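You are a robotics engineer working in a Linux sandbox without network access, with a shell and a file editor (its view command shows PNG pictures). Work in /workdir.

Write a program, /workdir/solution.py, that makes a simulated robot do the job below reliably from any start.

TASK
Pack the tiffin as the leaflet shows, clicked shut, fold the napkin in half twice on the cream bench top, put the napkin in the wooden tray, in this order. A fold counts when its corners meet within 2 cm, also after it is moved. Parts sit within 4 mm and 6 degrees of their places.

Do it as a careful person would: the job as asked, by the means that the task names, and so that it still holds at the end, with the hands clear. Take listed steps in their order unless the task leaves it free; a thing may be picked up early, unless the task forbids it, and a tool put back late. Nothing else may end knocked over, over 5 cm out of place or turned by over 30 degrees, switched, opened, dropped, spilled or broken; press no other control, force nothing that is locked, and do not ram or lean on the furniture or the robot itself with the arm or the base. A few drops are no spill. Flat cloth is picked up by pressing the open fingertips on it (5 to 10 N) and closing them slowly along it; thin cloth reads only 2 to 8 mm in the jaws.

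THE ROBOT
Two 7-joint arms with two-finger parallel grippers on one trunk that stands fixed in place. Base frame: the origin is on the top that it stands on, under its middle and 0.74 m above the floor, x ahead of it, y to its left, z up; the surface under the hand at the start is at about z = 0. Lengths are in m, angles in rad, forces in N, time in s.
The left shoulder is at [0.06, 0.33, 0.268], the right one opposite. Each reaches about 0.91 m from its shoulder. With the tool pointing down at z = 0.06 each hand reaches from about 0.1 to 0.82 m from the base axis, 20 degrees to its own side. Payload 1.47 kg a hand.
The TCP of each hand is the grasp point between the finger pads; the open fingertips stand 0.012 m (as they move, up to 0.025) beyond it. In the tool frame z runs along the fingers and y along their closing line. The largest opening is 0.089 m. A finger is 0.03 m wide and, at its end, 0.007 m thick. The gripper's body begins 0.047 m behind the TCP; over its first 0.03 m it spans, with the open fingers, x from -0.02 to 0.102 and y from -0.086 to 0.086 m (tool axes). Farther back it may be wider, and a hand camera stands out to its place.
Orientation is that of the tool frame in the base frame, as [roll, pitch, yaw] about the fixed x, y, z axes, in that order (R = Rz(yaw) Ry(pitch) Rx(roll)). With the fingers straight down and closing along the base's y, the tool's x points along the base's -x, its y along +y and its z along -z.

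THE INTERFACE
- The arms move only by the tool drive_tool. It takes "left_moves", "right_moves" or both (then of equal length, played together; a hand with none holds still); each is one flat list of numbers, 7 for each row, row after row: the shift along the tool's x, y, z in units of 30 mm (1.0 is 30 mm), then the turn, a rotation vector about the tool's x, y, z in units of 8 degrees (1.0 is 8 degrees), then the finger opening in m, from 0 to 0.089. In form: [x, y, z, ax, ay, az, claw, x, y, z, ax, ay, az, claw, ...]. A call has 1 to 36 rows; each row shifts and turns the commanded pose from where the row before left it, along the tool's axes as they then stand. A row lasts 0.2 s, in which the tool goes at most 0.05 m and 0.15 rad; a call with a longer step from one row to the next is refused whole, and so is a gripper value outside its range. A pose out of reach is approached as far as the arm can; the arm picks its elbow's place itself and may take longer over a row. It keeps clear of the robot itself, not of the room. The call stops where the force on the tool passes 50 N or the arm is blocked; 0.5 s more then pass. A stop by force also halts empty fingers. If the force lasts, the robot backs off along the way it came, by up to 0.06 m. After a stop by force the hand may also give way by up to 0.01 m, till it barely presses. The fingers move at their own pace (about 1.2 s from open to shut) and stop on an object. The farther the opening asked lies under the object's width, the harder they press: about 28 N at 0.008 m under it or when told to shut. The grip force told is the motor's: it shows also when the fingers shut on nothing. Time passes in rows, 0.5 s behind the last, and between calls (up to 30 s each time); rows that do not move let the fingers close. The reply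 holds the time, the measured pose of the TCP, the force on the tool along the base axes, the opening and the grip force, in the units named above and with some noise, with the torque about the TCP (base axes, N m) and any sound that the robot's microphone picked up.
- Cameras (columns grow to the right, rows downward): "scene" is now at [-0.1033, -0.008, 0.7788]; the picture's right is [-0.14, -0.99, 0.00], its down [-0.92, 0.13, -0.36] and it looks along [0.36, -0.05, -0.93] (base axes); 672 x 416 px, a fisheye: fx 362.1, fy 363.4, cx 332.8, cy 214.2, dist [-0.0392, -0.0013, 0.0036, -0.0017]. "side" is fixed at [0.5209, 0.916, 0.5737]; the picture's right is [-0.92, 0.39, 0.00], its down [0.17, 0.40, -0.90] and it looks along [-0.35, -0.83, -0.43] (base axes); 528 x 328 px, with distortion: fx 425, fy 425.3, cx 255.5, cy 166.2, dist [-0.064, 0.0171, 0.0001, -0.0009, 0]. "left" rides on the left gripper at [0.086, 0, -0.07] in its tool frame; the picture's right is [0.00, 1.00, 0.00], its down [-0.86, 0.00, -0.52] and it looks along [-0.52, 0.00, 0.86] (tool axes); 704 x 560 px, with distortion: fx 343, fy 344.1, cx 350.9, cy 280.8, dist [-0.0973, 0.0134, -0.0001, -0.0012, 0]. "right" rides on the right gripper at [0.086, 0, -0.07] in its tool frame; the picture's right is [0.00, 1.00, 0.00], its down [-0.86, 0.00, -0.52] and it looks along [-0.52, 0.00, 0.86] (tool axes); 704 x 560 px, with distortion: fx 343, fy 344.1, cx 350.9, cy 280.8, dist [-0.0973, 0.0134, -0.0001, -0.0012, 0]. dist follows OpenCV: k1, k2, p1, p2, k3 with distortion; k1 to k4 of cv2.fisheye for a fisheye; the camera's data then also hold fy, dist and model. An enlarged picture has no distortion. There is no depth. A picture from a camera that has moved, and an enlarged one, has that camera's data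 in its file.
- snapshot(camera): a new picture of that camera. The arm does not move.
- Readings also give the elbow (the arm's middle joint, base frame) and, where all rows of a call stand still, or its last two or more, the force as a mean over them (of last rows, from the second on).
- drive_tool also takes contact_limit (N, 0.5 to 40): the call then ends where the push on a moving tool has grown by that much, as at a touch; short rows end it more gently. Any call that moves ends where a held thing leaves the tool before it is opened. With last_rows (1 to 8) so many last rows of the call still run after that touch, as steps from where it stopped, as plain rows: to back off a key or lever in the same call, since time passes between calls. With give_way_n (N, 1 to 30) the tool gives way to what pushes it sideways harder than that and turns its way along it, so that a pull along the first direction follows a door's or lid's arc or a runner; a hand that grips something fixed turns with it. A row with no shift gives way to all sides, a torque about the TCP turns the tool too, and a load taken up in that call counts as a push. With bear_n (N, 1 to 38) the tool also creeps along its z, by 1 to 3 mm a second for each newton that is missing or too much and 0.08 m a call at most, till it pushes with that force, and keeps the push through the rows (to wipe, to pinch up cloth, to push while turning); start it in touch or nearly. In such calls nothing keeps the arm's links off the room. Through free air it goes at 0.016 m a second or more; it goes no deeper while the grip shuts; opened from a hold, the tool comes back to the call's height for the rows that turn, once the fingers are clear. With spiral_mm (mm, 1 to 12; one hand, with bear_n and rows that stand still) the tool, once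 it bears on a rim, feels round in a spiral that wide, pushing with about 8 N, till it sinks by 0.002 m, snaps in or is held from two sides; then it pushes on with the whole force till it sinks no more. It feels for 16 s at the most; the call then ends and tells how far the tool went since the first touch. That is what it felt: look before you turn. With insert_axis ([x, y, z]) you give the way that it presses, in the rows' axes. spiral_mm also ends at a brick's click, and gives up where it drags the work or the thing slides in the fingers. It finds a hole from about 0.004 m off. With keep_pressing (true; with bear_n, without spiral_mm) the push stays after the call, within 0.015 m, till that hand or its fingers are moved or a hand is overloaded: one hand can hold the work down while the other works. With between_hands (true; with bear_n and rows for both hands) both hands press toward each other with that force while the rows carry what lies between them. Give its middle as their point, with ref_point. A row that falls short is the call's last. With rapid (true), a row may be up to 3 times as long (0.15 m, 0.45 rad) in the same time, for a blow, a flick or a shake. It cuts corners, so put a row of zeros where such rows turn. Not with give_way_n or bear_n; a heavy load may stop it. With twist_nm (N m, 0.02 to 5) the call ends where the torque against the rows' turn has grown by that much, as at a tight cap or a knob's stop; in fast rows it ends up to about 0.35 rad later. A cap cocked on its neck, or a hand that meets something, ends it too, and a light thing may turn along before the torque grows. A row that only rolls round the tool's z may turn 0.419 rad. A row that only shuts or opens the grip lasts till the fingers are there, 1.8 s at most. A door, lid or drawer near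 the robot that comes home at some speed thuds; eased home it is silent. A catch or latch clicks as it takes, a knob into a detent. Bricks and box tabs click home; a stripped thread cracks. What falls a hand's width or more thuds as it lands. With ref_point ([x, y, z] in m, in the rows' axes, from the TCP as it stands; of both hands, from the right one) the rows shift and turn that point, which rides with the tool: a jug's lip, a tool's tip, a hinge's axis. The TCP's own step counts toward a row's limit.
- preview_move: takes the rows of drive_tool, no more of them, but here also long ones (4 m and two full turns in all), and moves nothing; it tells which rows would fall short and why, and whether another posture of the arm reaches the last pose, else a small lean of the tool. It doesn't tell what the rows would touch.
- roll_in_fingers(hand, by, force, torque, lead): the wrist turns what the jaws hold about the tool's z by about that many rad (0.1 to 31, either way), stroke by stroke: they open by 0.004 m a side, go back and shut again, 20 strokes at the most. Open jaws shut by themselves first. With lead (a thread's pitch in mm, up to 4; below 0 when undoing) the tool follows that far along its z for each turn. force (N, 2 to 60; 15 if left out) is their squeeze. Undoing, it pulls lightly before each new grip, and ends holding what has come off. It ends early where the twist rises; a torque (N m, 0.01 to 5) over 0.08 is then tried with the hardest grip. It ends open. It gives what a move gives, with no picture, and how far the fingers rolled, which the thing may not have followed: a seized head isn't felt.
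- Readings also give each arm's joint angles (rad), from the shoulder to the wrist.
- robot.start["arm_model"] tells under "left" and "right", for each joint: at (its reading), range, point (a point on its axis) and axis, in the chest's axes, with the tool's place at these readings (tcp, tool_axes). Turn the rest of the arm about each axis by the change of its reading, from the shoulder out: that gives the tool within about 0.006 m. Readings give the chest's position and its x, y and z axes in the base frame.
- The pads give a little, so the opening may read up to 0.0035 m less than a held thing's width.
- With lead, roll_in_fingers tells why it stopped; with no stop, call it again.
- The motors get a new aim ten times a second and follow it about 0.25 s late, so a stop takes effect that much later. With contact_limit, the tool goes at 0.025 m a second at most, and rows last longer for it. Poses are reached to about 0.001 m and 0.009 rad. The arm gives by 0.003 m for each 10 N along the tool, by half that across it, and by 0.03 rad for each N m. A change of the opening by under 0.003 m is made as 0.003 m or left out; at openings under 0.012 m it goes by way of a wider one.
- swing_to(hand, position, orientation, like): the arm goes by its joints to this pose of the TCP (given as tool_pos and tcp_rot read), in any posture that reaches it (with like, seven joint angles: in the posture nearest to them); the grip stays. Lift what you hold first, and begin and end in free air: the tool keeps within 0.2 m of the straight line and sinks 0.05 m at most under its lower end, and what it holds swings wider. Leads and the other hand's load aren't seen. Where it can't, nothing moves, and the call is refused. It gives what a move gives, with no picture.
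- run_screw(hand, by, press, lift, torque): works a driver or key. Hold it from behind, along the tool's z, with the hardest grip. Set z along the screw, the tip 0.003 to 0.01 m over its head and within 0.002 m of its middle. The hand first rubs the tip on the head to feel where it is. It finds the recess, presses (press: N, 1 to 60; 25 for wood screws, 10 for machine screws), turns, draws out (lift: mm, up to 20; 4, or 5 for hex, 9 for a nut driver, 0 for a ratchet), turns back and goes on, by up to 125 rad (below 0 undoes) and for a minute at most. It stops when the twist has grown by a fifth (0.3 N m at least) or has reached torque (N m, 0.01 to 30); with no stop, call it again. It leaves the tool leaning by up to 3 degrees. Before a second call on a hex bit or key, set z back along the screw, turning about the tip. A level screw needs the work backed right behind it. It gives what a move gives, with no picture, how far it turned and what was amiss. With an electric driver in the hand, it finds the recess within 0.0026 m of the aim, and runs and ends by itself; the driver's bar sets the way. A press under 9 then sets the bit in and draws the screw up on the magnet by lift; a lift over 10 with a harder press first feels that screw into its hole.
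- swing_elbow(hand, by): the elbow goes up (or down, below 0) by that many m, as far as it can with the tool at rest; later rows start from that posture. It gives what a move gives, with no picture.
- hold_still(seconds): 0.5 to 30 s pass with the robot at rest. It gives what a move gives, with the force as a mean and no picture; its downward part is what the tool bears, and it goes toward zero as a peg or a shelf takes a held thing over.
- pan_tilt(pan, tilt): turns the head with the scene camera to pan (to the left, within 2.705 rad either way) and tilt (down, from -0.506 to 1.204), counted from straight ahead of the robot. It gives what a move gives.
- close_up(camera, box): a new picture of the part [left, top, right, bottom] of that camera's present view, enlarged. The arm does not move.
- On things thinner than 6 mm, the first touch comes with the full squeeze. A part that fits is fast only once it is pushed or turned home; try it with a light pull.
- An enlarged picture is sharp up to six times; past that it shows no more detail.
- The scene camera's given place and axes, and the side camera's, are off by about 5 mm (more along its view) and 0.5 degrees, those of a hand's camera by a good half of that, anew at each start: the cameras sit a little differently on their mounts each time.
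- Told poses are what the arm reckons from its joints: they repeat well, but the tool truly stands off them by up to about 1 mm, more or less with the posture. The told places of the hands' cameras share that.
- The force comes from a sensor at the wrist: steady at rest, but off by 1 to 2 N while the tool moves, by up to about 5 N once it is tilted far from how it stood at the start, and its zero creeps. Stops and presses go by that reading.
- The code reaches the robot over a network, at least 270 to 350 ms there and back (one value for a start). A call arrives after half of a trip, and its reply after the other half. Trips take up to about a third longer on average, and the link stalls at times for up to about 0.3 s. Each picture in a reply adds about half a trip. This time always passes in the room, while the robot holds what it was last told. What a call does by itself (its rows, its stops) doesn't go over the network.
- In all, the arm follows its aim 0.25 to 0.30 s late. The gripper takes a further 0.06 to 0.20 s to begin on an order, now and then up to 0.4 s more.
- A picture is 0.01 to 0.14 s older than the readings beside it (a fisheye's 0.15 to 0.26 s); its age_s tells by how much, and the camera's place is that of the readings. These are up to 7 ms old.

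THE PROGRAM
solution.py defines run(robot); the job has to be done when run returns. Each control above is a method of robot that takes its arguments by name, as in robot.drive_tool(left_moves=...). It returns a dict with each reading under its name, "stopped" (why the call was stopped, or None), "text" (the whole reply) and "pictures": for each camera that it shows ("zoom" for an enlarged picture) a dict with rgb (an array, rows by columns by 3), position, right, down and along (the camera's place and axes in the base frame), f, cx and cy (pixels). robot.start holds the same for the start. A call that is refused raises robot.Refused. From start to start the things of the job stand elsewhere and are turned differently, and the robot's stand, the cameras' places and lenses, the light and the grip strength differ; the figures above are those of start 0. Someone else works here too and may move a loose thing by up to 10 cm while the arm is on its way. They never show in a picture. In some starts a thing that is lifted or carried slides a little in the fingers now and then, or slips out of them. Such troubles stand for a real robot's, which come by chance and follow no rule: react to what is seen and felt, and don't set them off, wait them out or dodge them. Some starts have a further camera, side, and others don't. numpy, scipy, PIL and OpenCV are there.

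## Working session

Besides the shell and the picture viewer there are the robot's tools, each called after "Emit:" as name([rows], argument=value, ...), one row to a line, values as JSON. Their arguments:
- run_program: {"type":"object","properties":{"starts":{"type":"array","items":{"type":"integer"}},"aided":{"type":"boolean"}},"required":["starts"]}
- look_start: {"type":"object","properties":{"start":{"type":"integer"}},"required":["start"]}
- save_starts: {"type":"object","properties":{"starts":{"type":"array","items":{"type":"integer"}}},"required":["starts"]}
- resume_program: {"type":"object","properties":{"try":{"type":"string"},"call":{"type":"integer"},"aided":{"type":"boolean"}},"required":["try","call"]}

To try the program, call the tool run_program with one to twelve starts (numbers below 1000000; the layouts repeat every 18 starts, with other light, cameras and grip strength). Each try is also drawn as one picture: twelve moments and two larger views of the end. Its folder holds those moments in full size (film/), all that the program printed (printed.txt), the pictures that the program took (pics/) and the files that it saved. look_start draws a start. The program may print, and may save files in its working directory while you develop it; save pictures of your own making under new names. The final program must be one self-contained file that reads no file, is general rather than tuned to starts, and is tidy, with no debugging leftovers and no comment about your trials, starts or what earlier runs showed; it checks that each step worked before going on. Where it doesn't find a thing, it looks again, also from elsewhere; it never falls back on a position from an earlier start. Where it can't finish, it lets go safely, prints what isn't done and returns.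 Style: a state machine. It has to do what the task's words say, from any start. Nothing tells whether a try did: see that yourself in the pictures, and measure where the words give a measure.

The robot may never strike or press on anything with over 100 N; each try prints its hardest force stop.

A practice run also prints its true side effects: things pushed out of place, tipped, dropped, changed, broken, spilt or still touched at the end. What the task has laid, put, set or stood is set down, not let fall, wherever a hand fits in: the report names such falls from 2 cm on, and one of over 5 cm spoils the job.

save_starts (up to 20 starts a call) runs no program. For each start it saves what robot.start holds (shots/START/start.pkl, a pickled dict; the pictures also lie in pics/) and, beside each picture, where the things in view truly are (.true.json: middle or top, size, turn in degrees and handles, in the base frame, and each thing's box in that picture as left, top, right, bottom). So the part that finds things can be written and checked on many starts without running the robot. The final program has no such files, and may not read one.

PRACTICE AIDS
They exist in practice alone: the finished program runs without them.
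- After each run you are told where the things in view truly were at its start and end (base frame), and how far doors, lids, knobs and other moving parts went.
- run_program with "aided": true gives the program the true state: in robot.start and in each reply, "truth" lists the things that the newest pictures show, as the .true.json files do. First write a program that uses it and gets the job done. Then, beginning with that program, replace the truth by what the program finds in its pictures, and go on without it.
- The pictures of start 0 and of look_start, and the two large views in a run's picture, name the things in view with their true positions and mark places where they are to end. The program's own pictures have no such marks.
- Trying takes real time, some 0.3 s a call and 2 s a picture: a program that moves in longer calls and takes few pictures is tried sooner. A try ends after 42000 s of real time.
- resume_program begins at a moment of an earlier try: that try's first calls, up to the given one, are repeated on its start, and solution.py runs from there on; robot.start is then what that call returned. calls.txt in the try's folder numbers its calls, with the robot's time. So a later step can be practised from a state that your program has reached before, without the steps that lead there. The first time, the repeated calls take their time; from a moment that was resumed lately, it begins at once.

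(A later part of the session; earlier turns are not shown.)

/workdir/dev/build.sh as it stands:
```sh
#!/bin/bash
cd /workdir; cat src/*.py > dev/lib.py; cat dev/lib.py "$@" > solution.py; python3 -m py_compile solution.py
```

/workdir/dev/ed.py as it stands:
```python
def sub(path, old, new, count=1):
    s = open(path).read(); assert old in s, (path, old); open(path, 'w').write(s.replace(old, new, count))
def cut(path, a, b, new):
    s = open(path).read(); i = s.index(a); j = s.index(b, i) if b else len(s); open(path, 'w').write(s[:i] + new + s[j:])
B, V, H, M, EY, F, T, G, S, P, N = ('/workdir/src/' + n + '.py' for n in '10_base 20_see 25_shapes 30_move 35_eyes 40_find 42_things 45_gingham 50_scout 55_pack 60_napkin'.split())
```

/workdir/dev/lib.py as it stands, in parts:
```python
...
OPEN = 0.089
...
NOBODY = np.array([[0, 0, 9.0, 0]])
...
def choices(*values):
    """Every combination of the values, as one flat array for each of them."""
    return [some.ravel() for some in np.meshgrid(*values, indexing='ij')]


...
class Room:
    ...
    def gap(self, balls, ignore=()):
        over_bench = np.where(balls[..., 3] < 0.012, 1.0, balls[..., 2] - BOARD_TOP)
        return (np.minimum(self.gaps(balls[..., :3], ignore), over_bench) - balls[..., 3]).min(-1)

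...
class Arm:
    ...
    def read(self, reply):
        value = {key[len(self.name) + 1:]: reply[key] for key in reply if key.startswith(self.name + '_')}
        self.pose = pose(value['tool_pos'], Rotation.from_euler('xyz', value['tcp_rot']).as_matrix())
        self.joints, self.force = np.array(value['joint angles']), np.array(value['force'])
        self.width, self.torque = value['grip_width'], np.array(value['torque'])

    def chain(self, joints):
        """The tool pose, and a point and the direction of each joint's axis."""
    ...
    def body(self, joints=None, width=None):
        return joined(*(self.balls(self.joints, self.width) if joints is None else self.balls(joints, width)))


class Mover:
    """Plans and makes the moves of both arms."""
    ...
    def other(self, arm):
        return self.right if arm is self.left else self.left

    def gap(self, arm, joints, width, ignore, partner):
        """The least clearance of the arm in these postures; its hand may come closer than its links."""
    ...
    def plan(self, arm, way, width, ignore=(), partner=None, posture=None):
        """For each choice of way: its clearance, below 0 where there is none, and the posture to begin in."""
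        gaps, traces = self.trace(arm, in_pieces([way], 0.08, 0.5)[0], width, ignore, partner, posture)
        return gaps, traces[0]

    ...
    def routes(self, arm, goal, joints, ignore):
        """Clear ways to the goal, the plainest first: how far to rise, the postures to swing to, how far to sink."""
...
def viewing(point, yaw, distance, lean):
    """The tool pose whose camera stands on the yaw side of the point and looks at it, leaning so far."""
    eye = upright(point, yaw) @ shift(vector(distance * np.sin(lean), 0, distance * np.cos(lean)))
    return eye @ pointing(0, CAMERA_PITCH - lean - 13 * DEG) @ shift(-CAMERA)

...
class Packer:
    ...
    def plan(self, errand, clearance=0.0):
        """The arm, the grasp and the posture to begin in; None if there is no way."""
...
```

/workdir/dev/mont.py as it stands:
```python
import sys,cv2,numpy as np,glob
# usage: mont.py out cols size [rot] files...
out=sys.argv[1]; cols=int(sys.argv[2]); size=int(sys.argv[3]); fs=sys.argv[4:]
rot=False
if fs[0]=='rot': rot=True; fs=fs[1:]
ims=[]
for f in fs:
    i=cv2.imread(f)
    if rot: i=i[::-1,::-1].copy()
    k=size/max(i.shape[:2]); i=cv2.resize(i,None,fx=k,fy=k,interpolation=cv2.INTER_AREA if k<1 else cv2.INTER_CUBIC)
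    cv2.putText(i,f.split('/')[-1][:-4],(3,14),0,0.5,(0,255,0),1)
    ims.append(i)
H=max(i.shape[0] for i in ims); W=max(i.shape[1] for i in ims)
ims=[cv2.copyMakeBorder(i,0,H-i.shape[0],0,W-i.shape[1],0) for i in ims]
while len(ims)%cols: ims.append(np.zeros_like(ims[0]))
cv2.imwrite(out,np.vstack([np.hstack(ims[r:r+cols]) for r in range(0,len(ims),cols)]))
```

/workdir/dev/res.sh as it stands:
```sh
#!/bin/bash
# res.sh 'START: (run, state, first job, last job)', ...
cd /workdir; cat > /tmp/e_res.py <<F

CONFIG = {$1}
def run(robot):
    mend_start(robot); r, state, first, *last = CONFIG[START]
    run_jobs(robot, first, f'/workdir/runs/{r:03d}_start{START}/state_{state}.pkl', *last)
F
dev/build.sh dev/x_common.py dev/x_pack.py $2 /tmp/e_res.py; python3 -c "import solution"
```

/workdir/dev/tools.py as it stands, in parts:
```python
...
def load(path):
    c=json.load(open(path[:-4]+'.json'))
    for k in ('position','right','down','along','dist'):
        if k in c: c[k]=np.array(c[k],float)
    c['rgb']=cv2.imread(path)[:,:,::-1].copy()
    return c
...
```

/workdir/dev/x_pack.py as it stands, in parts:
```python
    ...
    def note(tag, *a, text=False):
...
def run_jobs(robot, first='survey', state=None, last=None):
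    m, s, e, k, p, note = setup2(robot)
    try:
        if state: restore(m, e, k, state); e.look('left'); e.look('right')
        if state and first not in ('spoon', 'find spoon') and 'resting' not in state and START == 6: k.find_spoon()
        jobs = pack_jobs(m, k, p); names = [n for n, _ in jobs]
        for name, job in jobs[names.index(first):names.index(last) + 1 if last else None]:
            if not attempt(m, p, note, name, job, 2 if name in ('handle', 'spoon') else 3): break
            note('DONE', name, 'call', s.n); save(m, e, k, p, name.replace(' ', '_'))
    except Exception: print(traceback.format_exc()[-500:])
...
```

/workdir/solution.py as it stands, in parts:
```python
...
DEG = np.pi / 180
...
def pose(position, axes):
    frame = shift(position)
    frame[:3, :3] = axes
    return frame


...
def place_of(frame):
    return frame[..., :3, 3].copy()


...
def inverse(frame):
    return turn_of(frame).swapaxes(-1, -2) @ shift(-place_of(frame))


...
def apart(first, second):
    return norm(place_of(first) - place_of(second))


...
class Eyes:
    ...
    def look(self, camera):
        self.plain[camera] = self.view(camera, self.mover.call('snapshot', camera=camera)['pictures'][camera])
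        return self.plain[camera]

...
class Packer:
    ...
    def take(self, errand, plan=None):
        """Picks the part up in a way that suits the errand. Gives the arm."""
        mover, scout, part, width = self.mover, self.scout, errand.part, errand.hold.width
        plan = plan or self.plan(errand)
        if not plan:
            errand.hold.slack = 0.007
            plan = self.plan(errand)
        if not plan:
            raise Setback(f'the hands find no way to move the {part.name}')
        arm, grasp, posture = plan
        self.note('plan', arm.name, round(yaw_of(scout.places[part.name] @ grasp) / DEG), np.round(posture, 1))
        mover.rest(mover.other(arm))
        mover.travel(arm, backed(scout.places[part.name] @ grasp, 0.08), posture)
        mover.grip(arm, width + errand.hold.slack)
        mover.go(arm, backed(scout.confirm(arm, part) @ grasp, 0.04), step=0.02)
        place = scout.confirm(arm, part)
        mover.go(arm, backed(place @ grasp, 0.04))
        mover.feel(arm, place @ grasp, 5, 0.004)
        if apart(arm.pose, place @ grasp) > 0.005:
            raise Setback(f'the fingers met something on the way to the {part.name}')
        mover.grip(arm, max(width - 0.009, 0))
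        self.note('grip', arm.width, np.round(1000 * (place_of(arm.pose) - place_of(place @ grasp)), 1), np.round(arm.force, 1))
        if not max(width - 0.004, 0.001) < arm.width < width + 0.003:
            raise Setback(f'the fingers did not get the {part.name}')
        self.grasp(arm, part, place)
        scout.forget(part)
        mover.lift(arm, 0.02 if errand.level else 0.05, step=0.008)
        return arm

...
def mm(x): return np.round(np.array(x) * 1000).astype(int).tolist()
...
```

```bash
cd /workdir && for s in 4 6 15 17 19 26; do echo == $s; grep -E "astray|SETBACK|seat (pickle|spoon)|recover" runs/085_start$s/log.txt | cut -c1-130; sed -n '/DONE park/,$p' runs/085_start$s/log.txt | grep -E "check|touch|borne" | cut -c1-90; done; grep skim runs/085_start15/log.txt | cut -c1-150
```

```text
== 4
317 seat pickle pot [0, -1, -1] (0.91, 1.0) [1, 0, 0] true [2, -2, 13] 0
434 astray [-1.  -0.8 -0. ]
444 astray [-0.5 -0.  -0. ]
444 seat pickle lid [-1, -1, 0] (0.96, 1.0) [0, -1, -1] true [1, -1, 6] 0
550 SETBACK handle a move fell short (out of reach) 
767 seat spoon [0, 7, 0] (0.45, 1.0) [-2, 7, -1] true [-6, -15, 49] 10
767 SETBACK spoon the spoon does not sit in its place 
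781 SETBACK spoon the spoon is no longer where it was 
736 check ([-1, -2], -0.5) 0.64
742 touch [ 0.4  0.2 34.4] [ 0.3 -0.4  0.8] 
744 borne {} [ 0.1  0.1 34.4] [ 1.1 -0.1  3.2] 
758 borne {'spiral_mm': 3} [ 2.8 -8.3 -0.9] [ 0.4 -0.9  0.9] 
767 check ([-2, -2], -0.5) 0.49
== 6
301 seat pickle pot [2, 0, -1] (0.96, 1.0) [1, 0, 0] true [0, 0, 13] 0
410 astray [-0.9 -1.9 -0. ]
420 astray [-0.6 -0.2 -0. ]
420 seat pickle lid [2, 0, 1] (0.7, 1.0) [0, 0, 1] true [0, 0, 6] 0
476 SETBACK handle the fingers met something on the way to the handle  [[0.78, 0.11, -0.04, 2.69, -2.83, -0.45, -2.48], [-0.56, -0
486 SETBACK handle the fingers met something on the way to the handle  [[0.77, 0.11, -0.02, 2.68, -2.84, -0.46, -2.48], [-0.56, -0
== 15
306 seat pickle pot [0, -1, -1] (0.97, 1.0) [2, 1, -1] true [2, -2, 13] 0
414 astray [-2.4  1.1 -0. ]
424 astray [-1.5  0.1 -0. ]
435 astray [ 0. -1. -0.]
449 seat pickle lid [1, -2, 1] (0.68, 1.0) [-1, -2, 0] true [1, 1, 6] 0
677 SETBACK spoon a move fell short (stopped in row 7 (left hand): the arm was blocked (arm near the robot's body); the commanded 
680 recover a move fell short (out of reach)
706 SETBACK spoon the spoon is not to be seen 
== 17
326 seat pickle pot [0, 0, -1] (0.95, 1.0) [2, 0, 0] true [0, 2, 13] 0
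443 astray [-1.5 -0.2 -0. ]
453 astray [-0.9  0.2 -0. ]
465 astray [-1.   0.1 -0. ]
478 seat pickle lid [1, 0, 1] (0.68, 1.0) [0, -1, 1] true [1, 1, 6] 0
672 SETBACK handle the hands find no way to move the handle  [[-0.56, -0.52, -0.0, 2.23, 0.0, 1.43, 1.0], [-0.56, -0.63, 0.26, 1.7
819 SETBACK handle the hands find no way to move the handle  [[-0.56, -0.52, -0.0, 2.23, 0.0, 1.43, 1.0], [-0.56, -0.63, 0.26, 1.7
== 19
100 SETBACK yellow tin the yellow tin is no longer where it was 
340 seat pickle pot [-1, 0, -1] (0.89, 1.0) [2, 1, 0] true [0, 2, 13] 0
461 astray [-2.5 -0.4 -0. ]
475 astray [-0.6 -0.7 -0. ]
486 astray [ 0.  -0.4 -0. ]
486 seat pickle lid [2, 1, 1] (0.66, 1.0) [-1, 0, 1] true [0, 0, 6] 0
608 SETBACK handle the fingers met something on the way to the handle  [[0.21, 0.08, 0.01, 2.57, 0.18, 0.61, 0.56], [-0.56, -0.64,
623 SETBACK handle the fingers met something on the way to the handle  [[0.2, 0.08, 0.02, 2.57, 0.19, 0.61, 0.57], [-0.54, -0.63, 
== 26
54 SETBACK right there is no clear way for the arm  [[-0.41, -0.53, -0.01, 1.75, 0.2, 1.44, -0.4], [0.4, -0.63, -0.2, 1.81, -0.22,
54 SETBACK right there is no clear way for the arm  [[-0.41, -0.53, -0.01, 1.75, 0.2, 1.44, -0.4], [0.4, -0.63, -0.2, 1.81, -0.22,
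54 SETBACK right there is no clear way for the arm  [[-0.41, -0.53, -0.01, 1.75, 0.2, 1.44, -0.4], [0.4, -0.63, -0.2, 1.81, -0.22,
111 skim 59 [0, 10, 10, 10, 10, 10, 10, 10, 20, 50, 80, 110, 110, 110, 110, 110, 119, 119]
153 skim 59 [0, 0, 0, 20, 50, 80, 110, 110, 110, 110, 110, 119, 119]
194 skim 55 [0, 0, 0, 0, 0, 0, 0, 20, 50, 80, 110, 120, 120, 120, 110, 123, 123]
236 skim 45 [0, 0, 0, 0, 10, 10, 10, 10, 30, 60, 90, 120, 120, 120, 120, 120, 103, 133, 133]
282 skim 45 [0, 0, 0, 0, 0, 0, 0, 10, 10, 10, 10, 30, 50, 80, 110, 120, 120, 133, 133]
325 skim 45 [0, 10, 40, 40, 70, 90, 120, 120, 120, 120, 120, 110, 133, 133]
379 skim 45 [0, 0, 0, 10, 40, 40, 70, 90, 120, 120, 133, 133]
471 skim 30 [20, 50, 80, 110, 140, 140, 140, 140, 140, 148, 148]
592 skim 30 [0, 0, 0, 0, 20, 50, 80, 110, 140, 140, 140, 140, 140, 140, 148, 148]
641 skim 172 [0, 0, 0, 0, 0, 0, 0, 0, 0, 0, 0, 0, 0, 0, 0, 0, 0]
```

```bash
cd /workdir && for s in 4 6 17 19; do echo == $s; sed -n '/DONE cover/,/DONE handle/p' runs/085_start$s/log.txt | grep -vE "push|skim" | sed 's/confirm handle/cf/; s/find handle/find/' | cut -c1-100 | head -34 | tr '\n' ';'; echo; done; echo; sed -n '/DONE handle/,$p' runs/085_start15/log.txt | grep -v skim | cut -c1-330 | head -16;  sed -n '/DONE park/,$p' runs/085_start4/log.txt | cut -c1-100 | head -8; cat runs/085_start26/log.txt | cut -c1-200 | head -10
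```

```text
== 4
490 DONE cover call 260;490 plan left -25 [ 1.  -0.5  0.   2.8 -0.   1.1  0.5];498 cf [1, 2, 0] (0.87, 1.0);500 cf [2, 2, 1] (0.9, 1.0);507 grip 0.012 [ 0.8 -0.1  2.8] [1.9 2.3 5. ];511 held [ 0.4 -0.1  0.4] [-0.4 -0.  -0.1] 0.61;516 down [0, 0, 4];528 find [0, 2, -1] (0.82, 0.95);528 plan left -90 [ 0.5 -0.1  0.   2.5 -0.2  0.8 -0.9];537 cf [0, 2, 0] (0.84, 1.0);539 cf [0, 2, 0] (0.8, 1.0);546 grip 0.0796 [0.1 0.2 0.7] [-0.2  0.2  1.7];550 SETBACK handle a move fell short (out of reach) ;564 find [0, 2, 0] (0.85, 0.9);564 plan left -87 [ 0.5 -0.4  0.   2.8 -0.2  0.8 -0.9];572 cf [0, 1, 0] (0.84, 1.0);574 cf [0, 2, 0] (0.81, 1.0);581 grip 0.08 [ 0.3 -0.1  1.4] [0.9 0.9 4.1];587 held [-0.1  0.3 -1.5] [-1.4  0.1 -0.1] 0.82;592 down [0, 1, 1];605 find [0, -1, -4] (0.79, 0.93);605 plan left 0 [ 0.3 -0.3 -0.   2.6  0.   0.8  0.3];612 cf [-1, -1, -3] (0.97, 0.98);614 cf [-1, -1, -3] (0.93, 1.0);620 grip 0.0097 [-0.1 -0.1  0.3] [0.2 0.6 1.6];628 check ([0, -1], 0.2) 0.61;628 held [-1.2 -1.3 -0. ] [ 0.8  1.4 -0.2] 0.77;632 hover [-0.1  0.  12.8];634 touch [ 0.2 -0.2 11.2] [0.6 0.9 1.4] ;636 borne {} [ 0.2 -0.4 11. ] [-0.6  1.4  4.7] ;640 borne {'spiral_mm': 3} [-1.  -1.3  2.9] [0.5 0.6 1.3] ;658 borne {'spiral_mm': 6} [-3.8 -1.   1. ] [0.6 0.4 6. ] ;672 check ([-1, -1], 0.4) 0.44;672 seat handle [0, -1, -3] (0.81, 1.0) [0, -1, 0] true [0, 0, 22] 0;
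== 6
459 DONE cover call 255;459 plan left 11 [ 0.8 -0.1 -0.1  2.6 -2.9 -0.7 -2.4];470 cf [-2, -1, 0] (0.93, 1.0);471 cf [-2, -1, 0] (0.91, 1.0);476 SETBACK handle the fingers met something on the way to the handle  [[0.78, 0.11, -0.04, 2.69, -2;477 plan left 11 [ 0.8 -0.1 -0.1  2.6 -3.  -0.7 -2.3];479 cf [-2, -1, 0] (0.92, 1.0);481 cf [-1, -1, 0] (0.93, 1.0);486 SETBACK handle the fingers met something on the way to the handle  [[0.77, 0.11, -0.02, 2.68, -2;
== 17
517 DONE cover call 284;517 plan left 132 [-2.7 -0.7  0.5  2.9  0.7  1.3 -0.3];526 cf [2, 1, 0] (0.9, 1.0);528 cf [1, 2, 1] (0.88, 1.0);535 grip 0.0121 [-0.6 -0.1 -0.1] [0.4 0.7 0.1];545 held [-0.2 -0.3  0.2] [0.8 0.1 0.3] 0.4;549 down [0, 0, 1];564 find [0, 3, -1] (0.83, 1.0);564 plan left 0 [-0.3 -0.2  0.   2.7 -0.3  0.7 -0. ];571 cf [-1, 3, 0] (0.94, 1.0);573 cf [-1, 3, 0] (0.93, 1.0);580 grip 0.0121 [-0.  -0.1  0. ] [ 0.5  0.5 -0.1];583 held [ 0.5 -0.1  0.8] [ 0.1 -0.7 -0.4] 0.47;588 down [0, 0, 0];600 find [0, 3, -1] (0.81, 1.0);600 plan left 0 [-0.3 -0.2  0.   2.7 -0.3  0.7 -0.1];607 cf [-1, 3, 0] (0.9, 1.0);609 cf [0, 3, 0] (0.93, 1.0);615 grip 0.0121 [ 0.2 -0.   0.4] [0.2 0.6 0.4];619 held [-0.1 -0.5  0.5] [ 0.7 -0.5 -0.6] 0.5;624 down [0, 0, 1];636 find [-1, 3, -1] (0.81, 1.0);636 plan left 0 [-0.3 -0.2  0.   2.7 -0.3  0.7 -0. ];643 cf [-1, 2, 0] (0.92, 1.0);645 cf [-1, 2, 0] (0.93, 1.0);651 grip 0.0121 [-0.3 -0.2  0.5] [0.  0.6 0.6];655 held [ 0.9 -0.1  1. ] [ 0.2 -0.4 -0.5] 0.47;659 down [0, 0, 1];672 find [0, 3, 0] (0.82, 1.0);672 SETBACK handle the hands find no way to move the handle  [[-0.56, -0.52, -0.0, 2.23, 0.0, 1.43, ;676 plan left 0 [-0.3 -0.3  0.   2.7 -0.3  0.7 -0.1];682 cf [-1, 3, 0] (0.92, 1.0);684 cf [-1, 3, 0] (0.93, 1.0);691 grip 0.0121 [-0.3 -0.3  0.5] [0.4 0.5 0.4];
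== 19
546 DONE cover call 292;546 plan left 127 [ 1.5 -0.6 -0.6  2.8 -0.3  1.  -2.8];556 cf [-3, -2, 0] (0.9, 1.0);558 cf [-3, -2, 1] (0.93, 1.0);565 grip 0.012 [ 0.4 -0.1  0.5] [-1.1  0.4  0.9];576 held [-0.  -0.7  0.4] [ 1.8  0.1 -0.5] 0.97;581 down [0, 0, 2];595 find [-3, -2, 0] (0.83, 0.96);595 plan left 29 [ 0.2 -0.1 -0.   2.5  0.2  0.9  0.6];602 cf [-4, -2, 0] (0.89, 1.0);604 cf [-4, -2, 1] (0.88, 1.0);608 SETBACK handle the fingers met something on the way to the handle  [[0.21, 0.08, 0.01, 2.57, 0.1;613 plan left 29 [ 0.2 -0.1 -0.   2.5  0.1  0.8  0.6];616 cf [-3, -2, 1] (0.89, 1.0);618 cf [-3, -2, 1] (0.87, 1.0);623 SETBACK handle the fingers met something on the way to the handle  [[0.2, 0.08, 0.02, 2.57, 0.19;

621 DONE handle call 345
621 site [431, 509, 9] 15
621 plan left 69 [ 0.4 -0.6 -0.   2.5 -0.   1.3  1.6]
631 confirm carrier [0, -3, -5] (0.97, 1.0)
633 confirm carrier [0, -3, -5] (0.94, 1.0)
640 grip 0.0096 [-0.7  0.2  1.4] [-3.6  0.7  2.8]
646 held [ 2.   1.6 -1.1] [ 1.7 -0.1 -0.2] 0.91
650 down [-1, 0, 0]
653 DONE park call 361
653 plan left -90 [-1.3  0.5 -0.   1.8  0.2  1.8 -2.9]
659 confirm spoon [2, 0, 0] (0.75, 1.0)
661 confirm spoon [2, 0, 0] (0.71, 1.0)
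667 grip 0.0024 [-0.3  0.4  0.6] [-3.3 -0.5 -0.2]
REFUSED swing_to was refused: it found no way there; nothing moved
REFUSED swing_to was refused: it found no way there; nothing moved
REFUSED swing_to was refused: it found no way there; nothing moved
700 DONE park call 368
700 plan left -89 [-1.1 -0.  -0.   2.6  0.3  1.5 -2.9]
707 confirm spoon [1, -2, -2] (0.67, 1.0)
709 confirm spoon [1, -2, -2] (0.75, 1.0)
716 grip 0.0023 [-0.6 -0.1  0.2] [-2.   1.   0.9]
REFUSED swing_to was refused: it found no way there; nothing moved
REFUSED swing_to was refused: it found no way there; nothing moved
REFUSED swing_to was refused: it found no way there; nothing moved
12 survey [0.35, 0.9, 0.5]
12 carrier 0.41
12 DONE survey call 8
30 carrier 0.54
34 carrier 0.61
34 DONE carrier call 12
49 mount [1, 1] [1, 1, -4, 1, 2, -3] [0.75, 0.67, 0.74]
49 DONE left call 18
54 SETBACK right there is no clear way for the arm  [[-0.41, -0.53, -0.01, 1.75, 0.2, 1.44, -0.4], [0.4, -0.63, -0.2, 1.81, -0.22, 1.43, 0.17]]
54 SETBACK right there is no clear way for the arm  [[-0.41, -0.53, -0.01, 1.75, 0.2, 1.44, -0.4], [0.4, -0.63, -0.2, 1.81, -0.22, 1.43, 0.17]]
```

```bash
cd /workdir && sed -n '/DONE park/,$p' runs/085_start15/log.txt | cut -c1-400 | sed -n '6,14p'; awk '$2>664 && $2<684' runs/085_start15/calls.txt | tr '\n' ';'; sed -n '/DONE park/,$p' runs/085_start4/log.txt | cut -c1-100 | sed -n '6,16p'; awk '$2>714 && $2<738' runs/085_start4/calls.txt | tr '\n' ';'; ls runs/085_start15/film runs/085_start4/pics/*.png | tail -22 | xargs -n1 basename | tr '\n' ' '; python3 dev/mont.py v/a.png 3 420 runs/085_start15/film/1[01]* $(ls runs/085_start4/pics/*.png | tail -5 | head -4)
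```

```text
REFUSED swing_to was refused: it found no way there; nothing moved
REFUSED swing_to was refused: it found no way there; nothing moved
REFUSED swing_to was refused: it found no way there; nothing moved
REFUSED swing_to was refused: it found no way there; nothing moved
677 SETBACK spoon a move fell short (stopped in row 7 (left hand): the arm was blocked (arm near the robot's body); the commanded pose is now the measured one) 
680 recover a move fell short (out of reach)
684 find spoon None (0.15, 0.0)
688 find spoon None (0.11, 0.0)
690 find spoon None (0.2, 1.0)
368 665.6 s drive_tool;369 667.4 s drive_tool;370 669.6 s drive_tool;371 671.4 s drive_tool;372 674.2 s drive_tool;373 677.2 s drive_tool;374 678.6 s drive_tool;375 679.7 s drive_tool;REFUSED swing_to was refused: it found no way there; nothing moved
REFUSED swing_to was refused: it found no way there; nothing moved
REFUSED swing_to was refused: it found no way there; nothing moved
REFUSED swing_to was refused: it found no way there; nothing moved
REFUSED swing_to was refused: it found no way there; nothing moved
736 check ([-1, -2], -0.5) 0.64
736 held [ 0.8  3.5 -4.2] [ 0.1 -0.1 -0.2] 0.54
740 hover [ 0.2  0.4 34.4]
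742 touch [ 0.4  0.2 34.4] [ 0.3 -0.4  0.8] 
744 borne {} [ 0.1  0.1 34.4] [ 1.1 -0.1  3.2] 
758 borne {'spiral_mm': 3} [ 2.8 -8.3 -0.9] [ 0.4 -0.9  0.9] 
376 715.5 s drive_tool;377 717.8 s drive_tool;378 719.6 s drive_tool;379 722.2 s drive_tool;380 725.1 s drive_tool;381 727.2 s drive_tool;382 731.5 s swing_to;383 735.1 s swing_to;384 736.4 s drive_tool;385 736.7 s close_up;386 737.4 s close_up;416_zoom.png 418_zoom.png 436_zoom.png 437_zoom.png 448_zoom.png 449_zoom.png 457_zoom.png 459_zoom.png film: 00_0s.png 01_29s.png 02_61s.png 03_104s.png 04_135s.png 05_169s.png 06_211s.png 07_270s.png 08_339s.png 09_467s.png 10_581s.png 11_710s.png 
```

View /workdir/v/a.png

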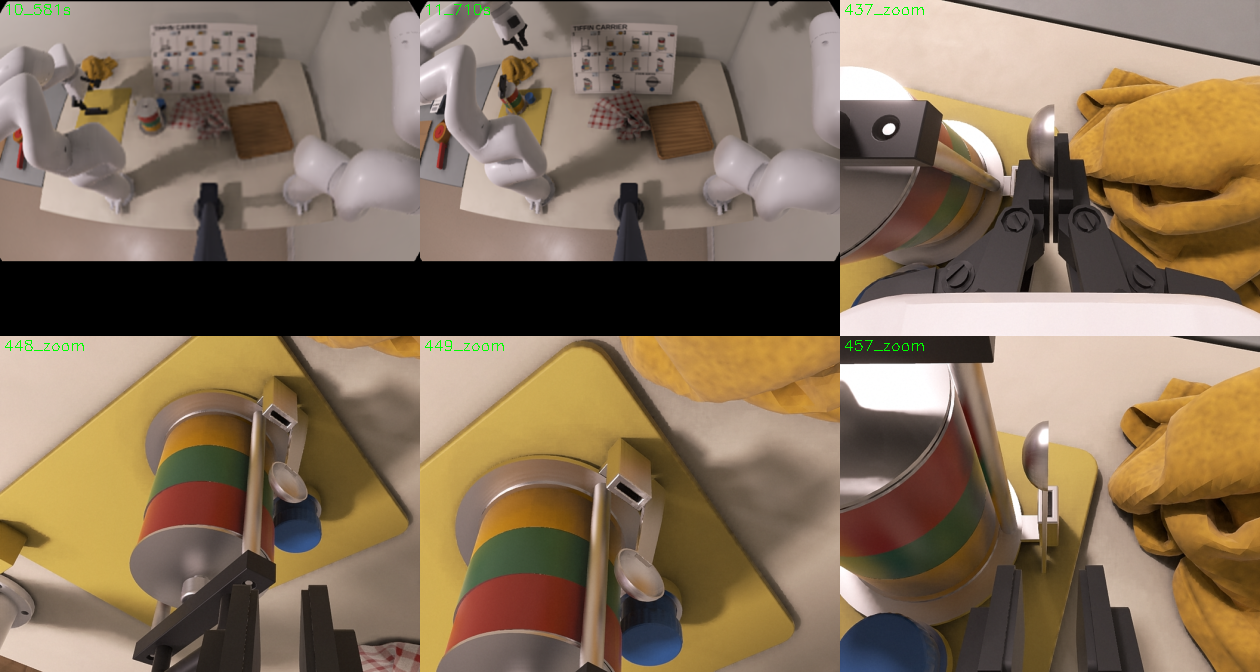

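```bash
cd /workdir && PYTHONPATH=dev python3 - <<'E'
from ed import *
sub(P, """        if apart(arm.pose, place @ grasp) > 0.005:
""", """        if apart(arm.pose, place @ grasp) > 0.005:
            self.note('met', mm(place_of(inverse(place @ grasp) @ arm.pose)), mm(place_of(arm.pose)), np.round(arm.force, 1), np.round(arm.torque, 2), mm(place_of(grasp)), round(np.arccos(-arm.pose[2, 2]) / DEG), text=True); self.eyes.look(arm.name); self.eyes.look('scene')
""")
E
cat > /tmp/one.py <<'E'
_attempt = attempt
def attempt(m, p, note, name, job, tries=3): return _attempt(m, p, note, name, job, 1)
E
dev/res.sh "6: (85, 'cover', 'handle', 'handle'), 19: (85, 'cover', 'handle', 'handle')" /tmp/one.py; sed -i "s/if state and first not in ('spoon', 'find spoon') and 'resting' not in state and START == 6: k.find_spoon()/pass/" dev/x_pack.py solution.py
```

```text
(no output)
```

Emit:
resume_program(try="085_start6", call=255, aided=true)

```text
start 6: the program ran to its end; ended at 479 s after 13 calls; force stops 0; side effects: none; picture: runs/086_start6/film.png
truly, at the start (base frame, m): tiffin carrier middle [0.325, -0.078, 0.077], turned 115.0 degrees; yellow tin middle [0.459, 0.233, 0.029], turned -90.0 degrees; green tin middle [0.458, 0.113, 0.029], turned -90.0 degrees; red tin middle [0.342, 0.266, 0.029], turned 176.0 degrees; pickle pot middle [0.252, 0.271, 0.022], turned -90.0 degrees; steel cover middle [0.341, 0.114, 0.022], turned -90.0 degrees; tiffin spoon middle [0.201, 0.27, 0.066], turned -90.0 degrees; salt pot middle [0.224, 0.213, 0.027], turned 171.0 degrees; pickle lid middle [0.252, 0.144, 0.016], turned 90.0 degrees; carrying handle middle [0.146, 0.168, 0.007], turned 102.0 degrees; salt lid middle [0.251, 0.076, 0.016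], turned 90.0 degrees; napkin middle [0.355, -0.281, 0.014], its own corners [[0.338, -0.331, 0.001], [0.257, -0.277, 0.03], [0.315, -0.147, 0.022], [0.478, -0.305, 0.001]], 39% lying open; cream bench top top [0.332, -0.175, 0.0], turned 90.0 degrees; napkin tray top [0.26, -0.611, 0.005], turned -93.0 degrees; yellow chopping board middle [0.344, 0.174, 0.023], turned -90.0 degrees; leaflet middle [0.577, -0.263, 0.133], turned -92.0 degrees
truly, at the end (base frame, m): tiffin carrier middle [0.325, -0.078, 0.077], turned 115.0 degrees; yellow tin middle [0.309, -0.098, 0.025], turned -95.0 degrees; green tin middle [0.31, -0.097, 0.061], turned -96.0 degrees; red tin middle [0.31, -0.097, 0.097], turned 170.0 degrees; pickle pot middle [0.31, -0.097, 0.094], turned -96.0 degrees; steel cover middle [0.309, -0.098, 0.126], turned -96.0 degrees; tiffin spoon middle [0.202, 0.27, 0.066], turned -90.0 degrees; salt pot middle [0.38, -0.065, 0.022], turned 180.0 degrees; pickle lid middle [0.31, -0.097, 0.103], turned 84.0 degrees; carrying handle middle [0.146, 0.168, 0.007], turned 102.0 degrees; salt lid middle [0.38, -0.065, 0.037], turned 84.0 degrees; napkin middle [0.355, -0.281, 0.014], its own corners [[0.338, -0.331, 0.001], [0.257, -0.277, 0.03], [0.315, -0.147, 0.022], [0.478, -0.305, 0.001]], 39% lying open; cream bench top top [0.332, -0.175, 0.0], turned 90.0 degrees; napkin tray top [0.26, -0.611, 0.005], turned -93.0 degrees; yellow chopping board middle [0.344, 0.174, 0.023], turned -90.0 degrees
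SETBACK handle the fingers met something on the way to the handle
```

Emit:
resume_program(try="085_start19", call=292, aided=true)

```text
start 19: the program ran to its end; ended at 687 s after 76 calls; force stops 0; side effects: tiffin bar is still touched; picture: runs/087_start19/film.png
truly, at the start (base frame, m): tiffin carrier middle [0.271, 0.029, 0.077], turned -91.0 degrees; yellow tin middle [0.462, 0.327, 0.029], turned -92.0 degrees; green tin middle [0.457, 0.207, 0.029], turned -92.0 degrees; red tin middle [0.345, 0.332, 0.029], turned -92.0 degrees; pickle pot middle [0.256, 0.372, 0.022], turned -92.0 degrees; steel cover middle [0.336, 0.185, 0.022], turned 90.0 degrees; tiffin spoon middle [0.205, 0.372, 0.066], turned -92.0 degrees; salt pot middle [0.254, 0.308, 0.027], turned -92.0 degrees; pickle lid middle [0.251, 0.246, 0.016], turned 88.0 degrees; carrying handle middle [0.156, 0.197, 0.014], turned 128.0 degrees; salt lid middle [0.249, 0.178, 0.016], turned 88.0 degrees; napkin middle [0.356, -0.179, 0.014], its own corners [[0.338, -0.231, 0.001], [0.256, -0.178, 0.03], [0.315, -0.033, 0.001], [0.506, -0.215, 0.003]], 41% lying open; cream bench top top [0.332, -0.075, 0.0], turned 90.0 degrees; napkin tray top [0.317, -0.454, 0.005], turned -84.0 degrees; leaflet middle [0.603, -0.175, 0.133], turned -87.0 degrees; yellow chopping board middle [0.344, 0.272, 0.023], turned -92.0 degrees
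truly, at the end (base frame, m): tiffin carrier middle [0.271, 0.03, 0.077], turned -91.0 degrees; yellow tin middle [0.293, 0.039, 0.025], turned -93.0 degrees; green tin middle [0.293, 0.04, 0.061], turned -95.0 degrees; red tin middle [0.294, 0.041, 0.097], turned -95.0 degrees; pickle pot middle [0.294, 0.041, 0.094], turned -96.0 degrees; steel cover middle [0.296, 0.041, 0.126], turned 87.0 degrees; tiffin spoon middle [0.205, 0.372, 0.066], turned -92.0 degrees; salt pot middle [0.215, 0.041, 0.022], turned 117.0 degrees; pickle lid middle [0.294, 0.041, 0.103], turned 80.0 degrees; carrying handle middle [0.293, 0.04, 0.164], turned 89.0 degrees; salt lid middle [0.215, 0.041, 0.037], turned 72.0 degrees; napkin middle [0.356, -0.179, 0.014], its own corners [[0.338, -0.231, 0.001], [0.256, -0.178, 0.03], [0.315, -0.033, 0.001], [0.506, -0.215, 0.003]], 41% lying open; cream bench top top [0.332, -0.075, 0.0], turned 90.0 degrees; napkin tray top [0.317, -0.454, 0.005], turned -84.0 degrees; yellow chopping board middle [0.344, 0.272, 0.023], turned -92.0 degrees; leaflet middle [0.603, -0.175, 0.133], turned -87.0 degrees
```

```bash
cd /workdir && grep -h -E " met " runs/086_start6/log.txt runs/087_start19/log.txt | grep -v SETBACK | cut -c1-300; python3 dev/mont.py v/a.png 2 640 $(ls runs/086_start6/pics/*.png | tail -2) $(ls runs/087_start19/pics/*.png | tail -2)
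```

```text
477 met [0, 0, -6] [156, 169, 23] [-0.2  0.7  0.2] [-0.09  0.01 -0.02] [0, 12, 28] 9 time_s: 476.7|left_tool_pos: [0.156, 0.1694, 0.0234]|left_tcp_rot: [3.14, 0.157, 0.195]|left_force: [-0.2, 0.7, 0.2]|left_torque: [-0.09, 0.01, -0.02]|left_grip_width: 0.0887|left_grasp_force: 0.1|left_joint angles:
```

View /workdir/v/a.png

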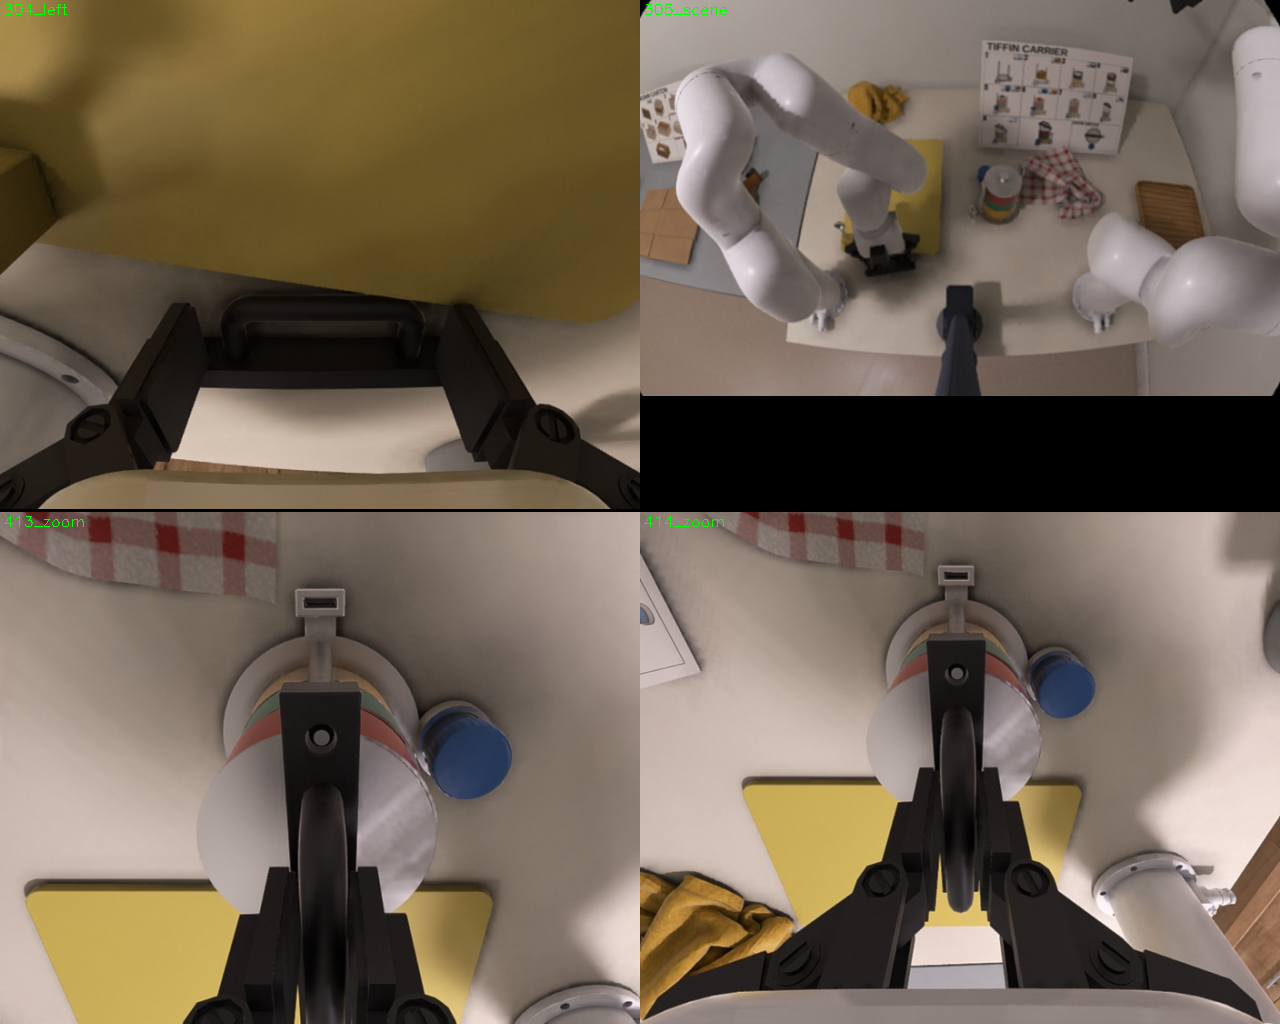

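```bash
cd /workdir/dev && cat > t31.py <<'E'
import pickle,sys
exec(open('/workdir/dev/lib.py').read()); exec(open('/workdir/dev/x_common.py').read())
class R:
    Refused=Exception
    start=pickle.load(open('/workdir/shots/8/start.pkl','rb'))
m=Mover(R); d=pickle.load(open('/workdir/runs/085_start26/state_left.pkl','rb')); m.room.__dict__.update(d['room'])
for a,j in zip(m.arms,[[-0.41, -0.53, -0.01, 1.75, 0.2, 1.44, -0.4], [0.4, -0.63, -0.2, 1.81, -0.22, 1.43, 0.17]]):
    a.joints=np.array(j); a.pose=a.aim=a.chain(a.joints)[0]; print(place_of(a.pose), m.resting[a], m.gap(a,a.joints,OPEN,(),m.other(a).body()))
arm=m.right; print(m.room.right,m.room.front)
point=place_of(d['carrier'])+0.05*Z
farther, aside = choices((0, 0.06, 0.12), np.arange(-180, 180, 20) * DEG)
goals = viewing(point, -150*DEG + aside, 0.26 + farther, 25*DEG)
gaps, postures = m.plan(arm, [goals], arm.opening)
mer=np.where(gaps>0,np.minimum(gaps, 0.02) - 0.01 * abs(aside) - 0.2 * farther,-9)
for b in np.argsort(-mer)[:4]:
    r=next(m.routes(arm,goals[b],postures[b],()),None); print(b,gaps[b],postures[b],place_of(goals[b]),r and (r[0],len(r[1]),r[2]))
    way=np.linspace(arm.joints,postures[b],12); print(mm(m.gap(arm,way,OPEN,(),m.left.body())), mm(m.gap(arm,way,OPEN,(),NOBODY)))
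E
python3 t31.py
```

```text
[0.419 0.44  0.559] [-0.393 -0.525 -0.019  1.744  0.194  1.439 -0.39 ] 0.16831940402707746
[ 0.419 -0.331  0.558] [-0.608 -0.643  0.282  1.785  0.335  1.472 -0.283] -0.05452692293774674
-0.44 0.6510616443800578
9 0.05626628201228488 [ 1.171  0.364 -0.001  1.597 -0.083  1.084 -2.459] [0.308 0.216 0.227] None
[-55, -50, -41, -29, -12, 7, 30, 48, 59, 71, 83, 56] [-55, -50, -41, -29, -12, 7, 30, 48, 59, 71, 83, 65]
8 0.02899722689305009 [ 1.188  0.405  0.001  1.53  -0.114  1.144 -2.084] [0.306 0.221 0.227] None
[-55, -50, -40, -27, -9, 11, 35, 51, 63, 75, 81, 29] [-55, -50, -40, -27, -9, 11, 35, 51, 63, 75, 88, 73]
10 0.06099191599963387 [ 1.148  0.34   0.     1.636 -0.039  1.048 -2.849] [0.311 0.212 0.227] None
[-55, -50, -42, -29, -14, 5, 27, 45, 57, 68, 80, 61] [-55, -50, -42, -29, -14, 5, 27, 45, 57, 68, 80, 61]
7 0.022745644292137473 [ 1.196  0.459  0.003  1.441 -0.129  1.221 -1.725] [0.306 0.227 0.227] None
[-55, -49, -39, -24, -6, 17, 41, 55, 68, 81, 84, 23] [-55, -49, -39, -24, -6, 17, 41, 55, 68, 81, 94, 76]
```

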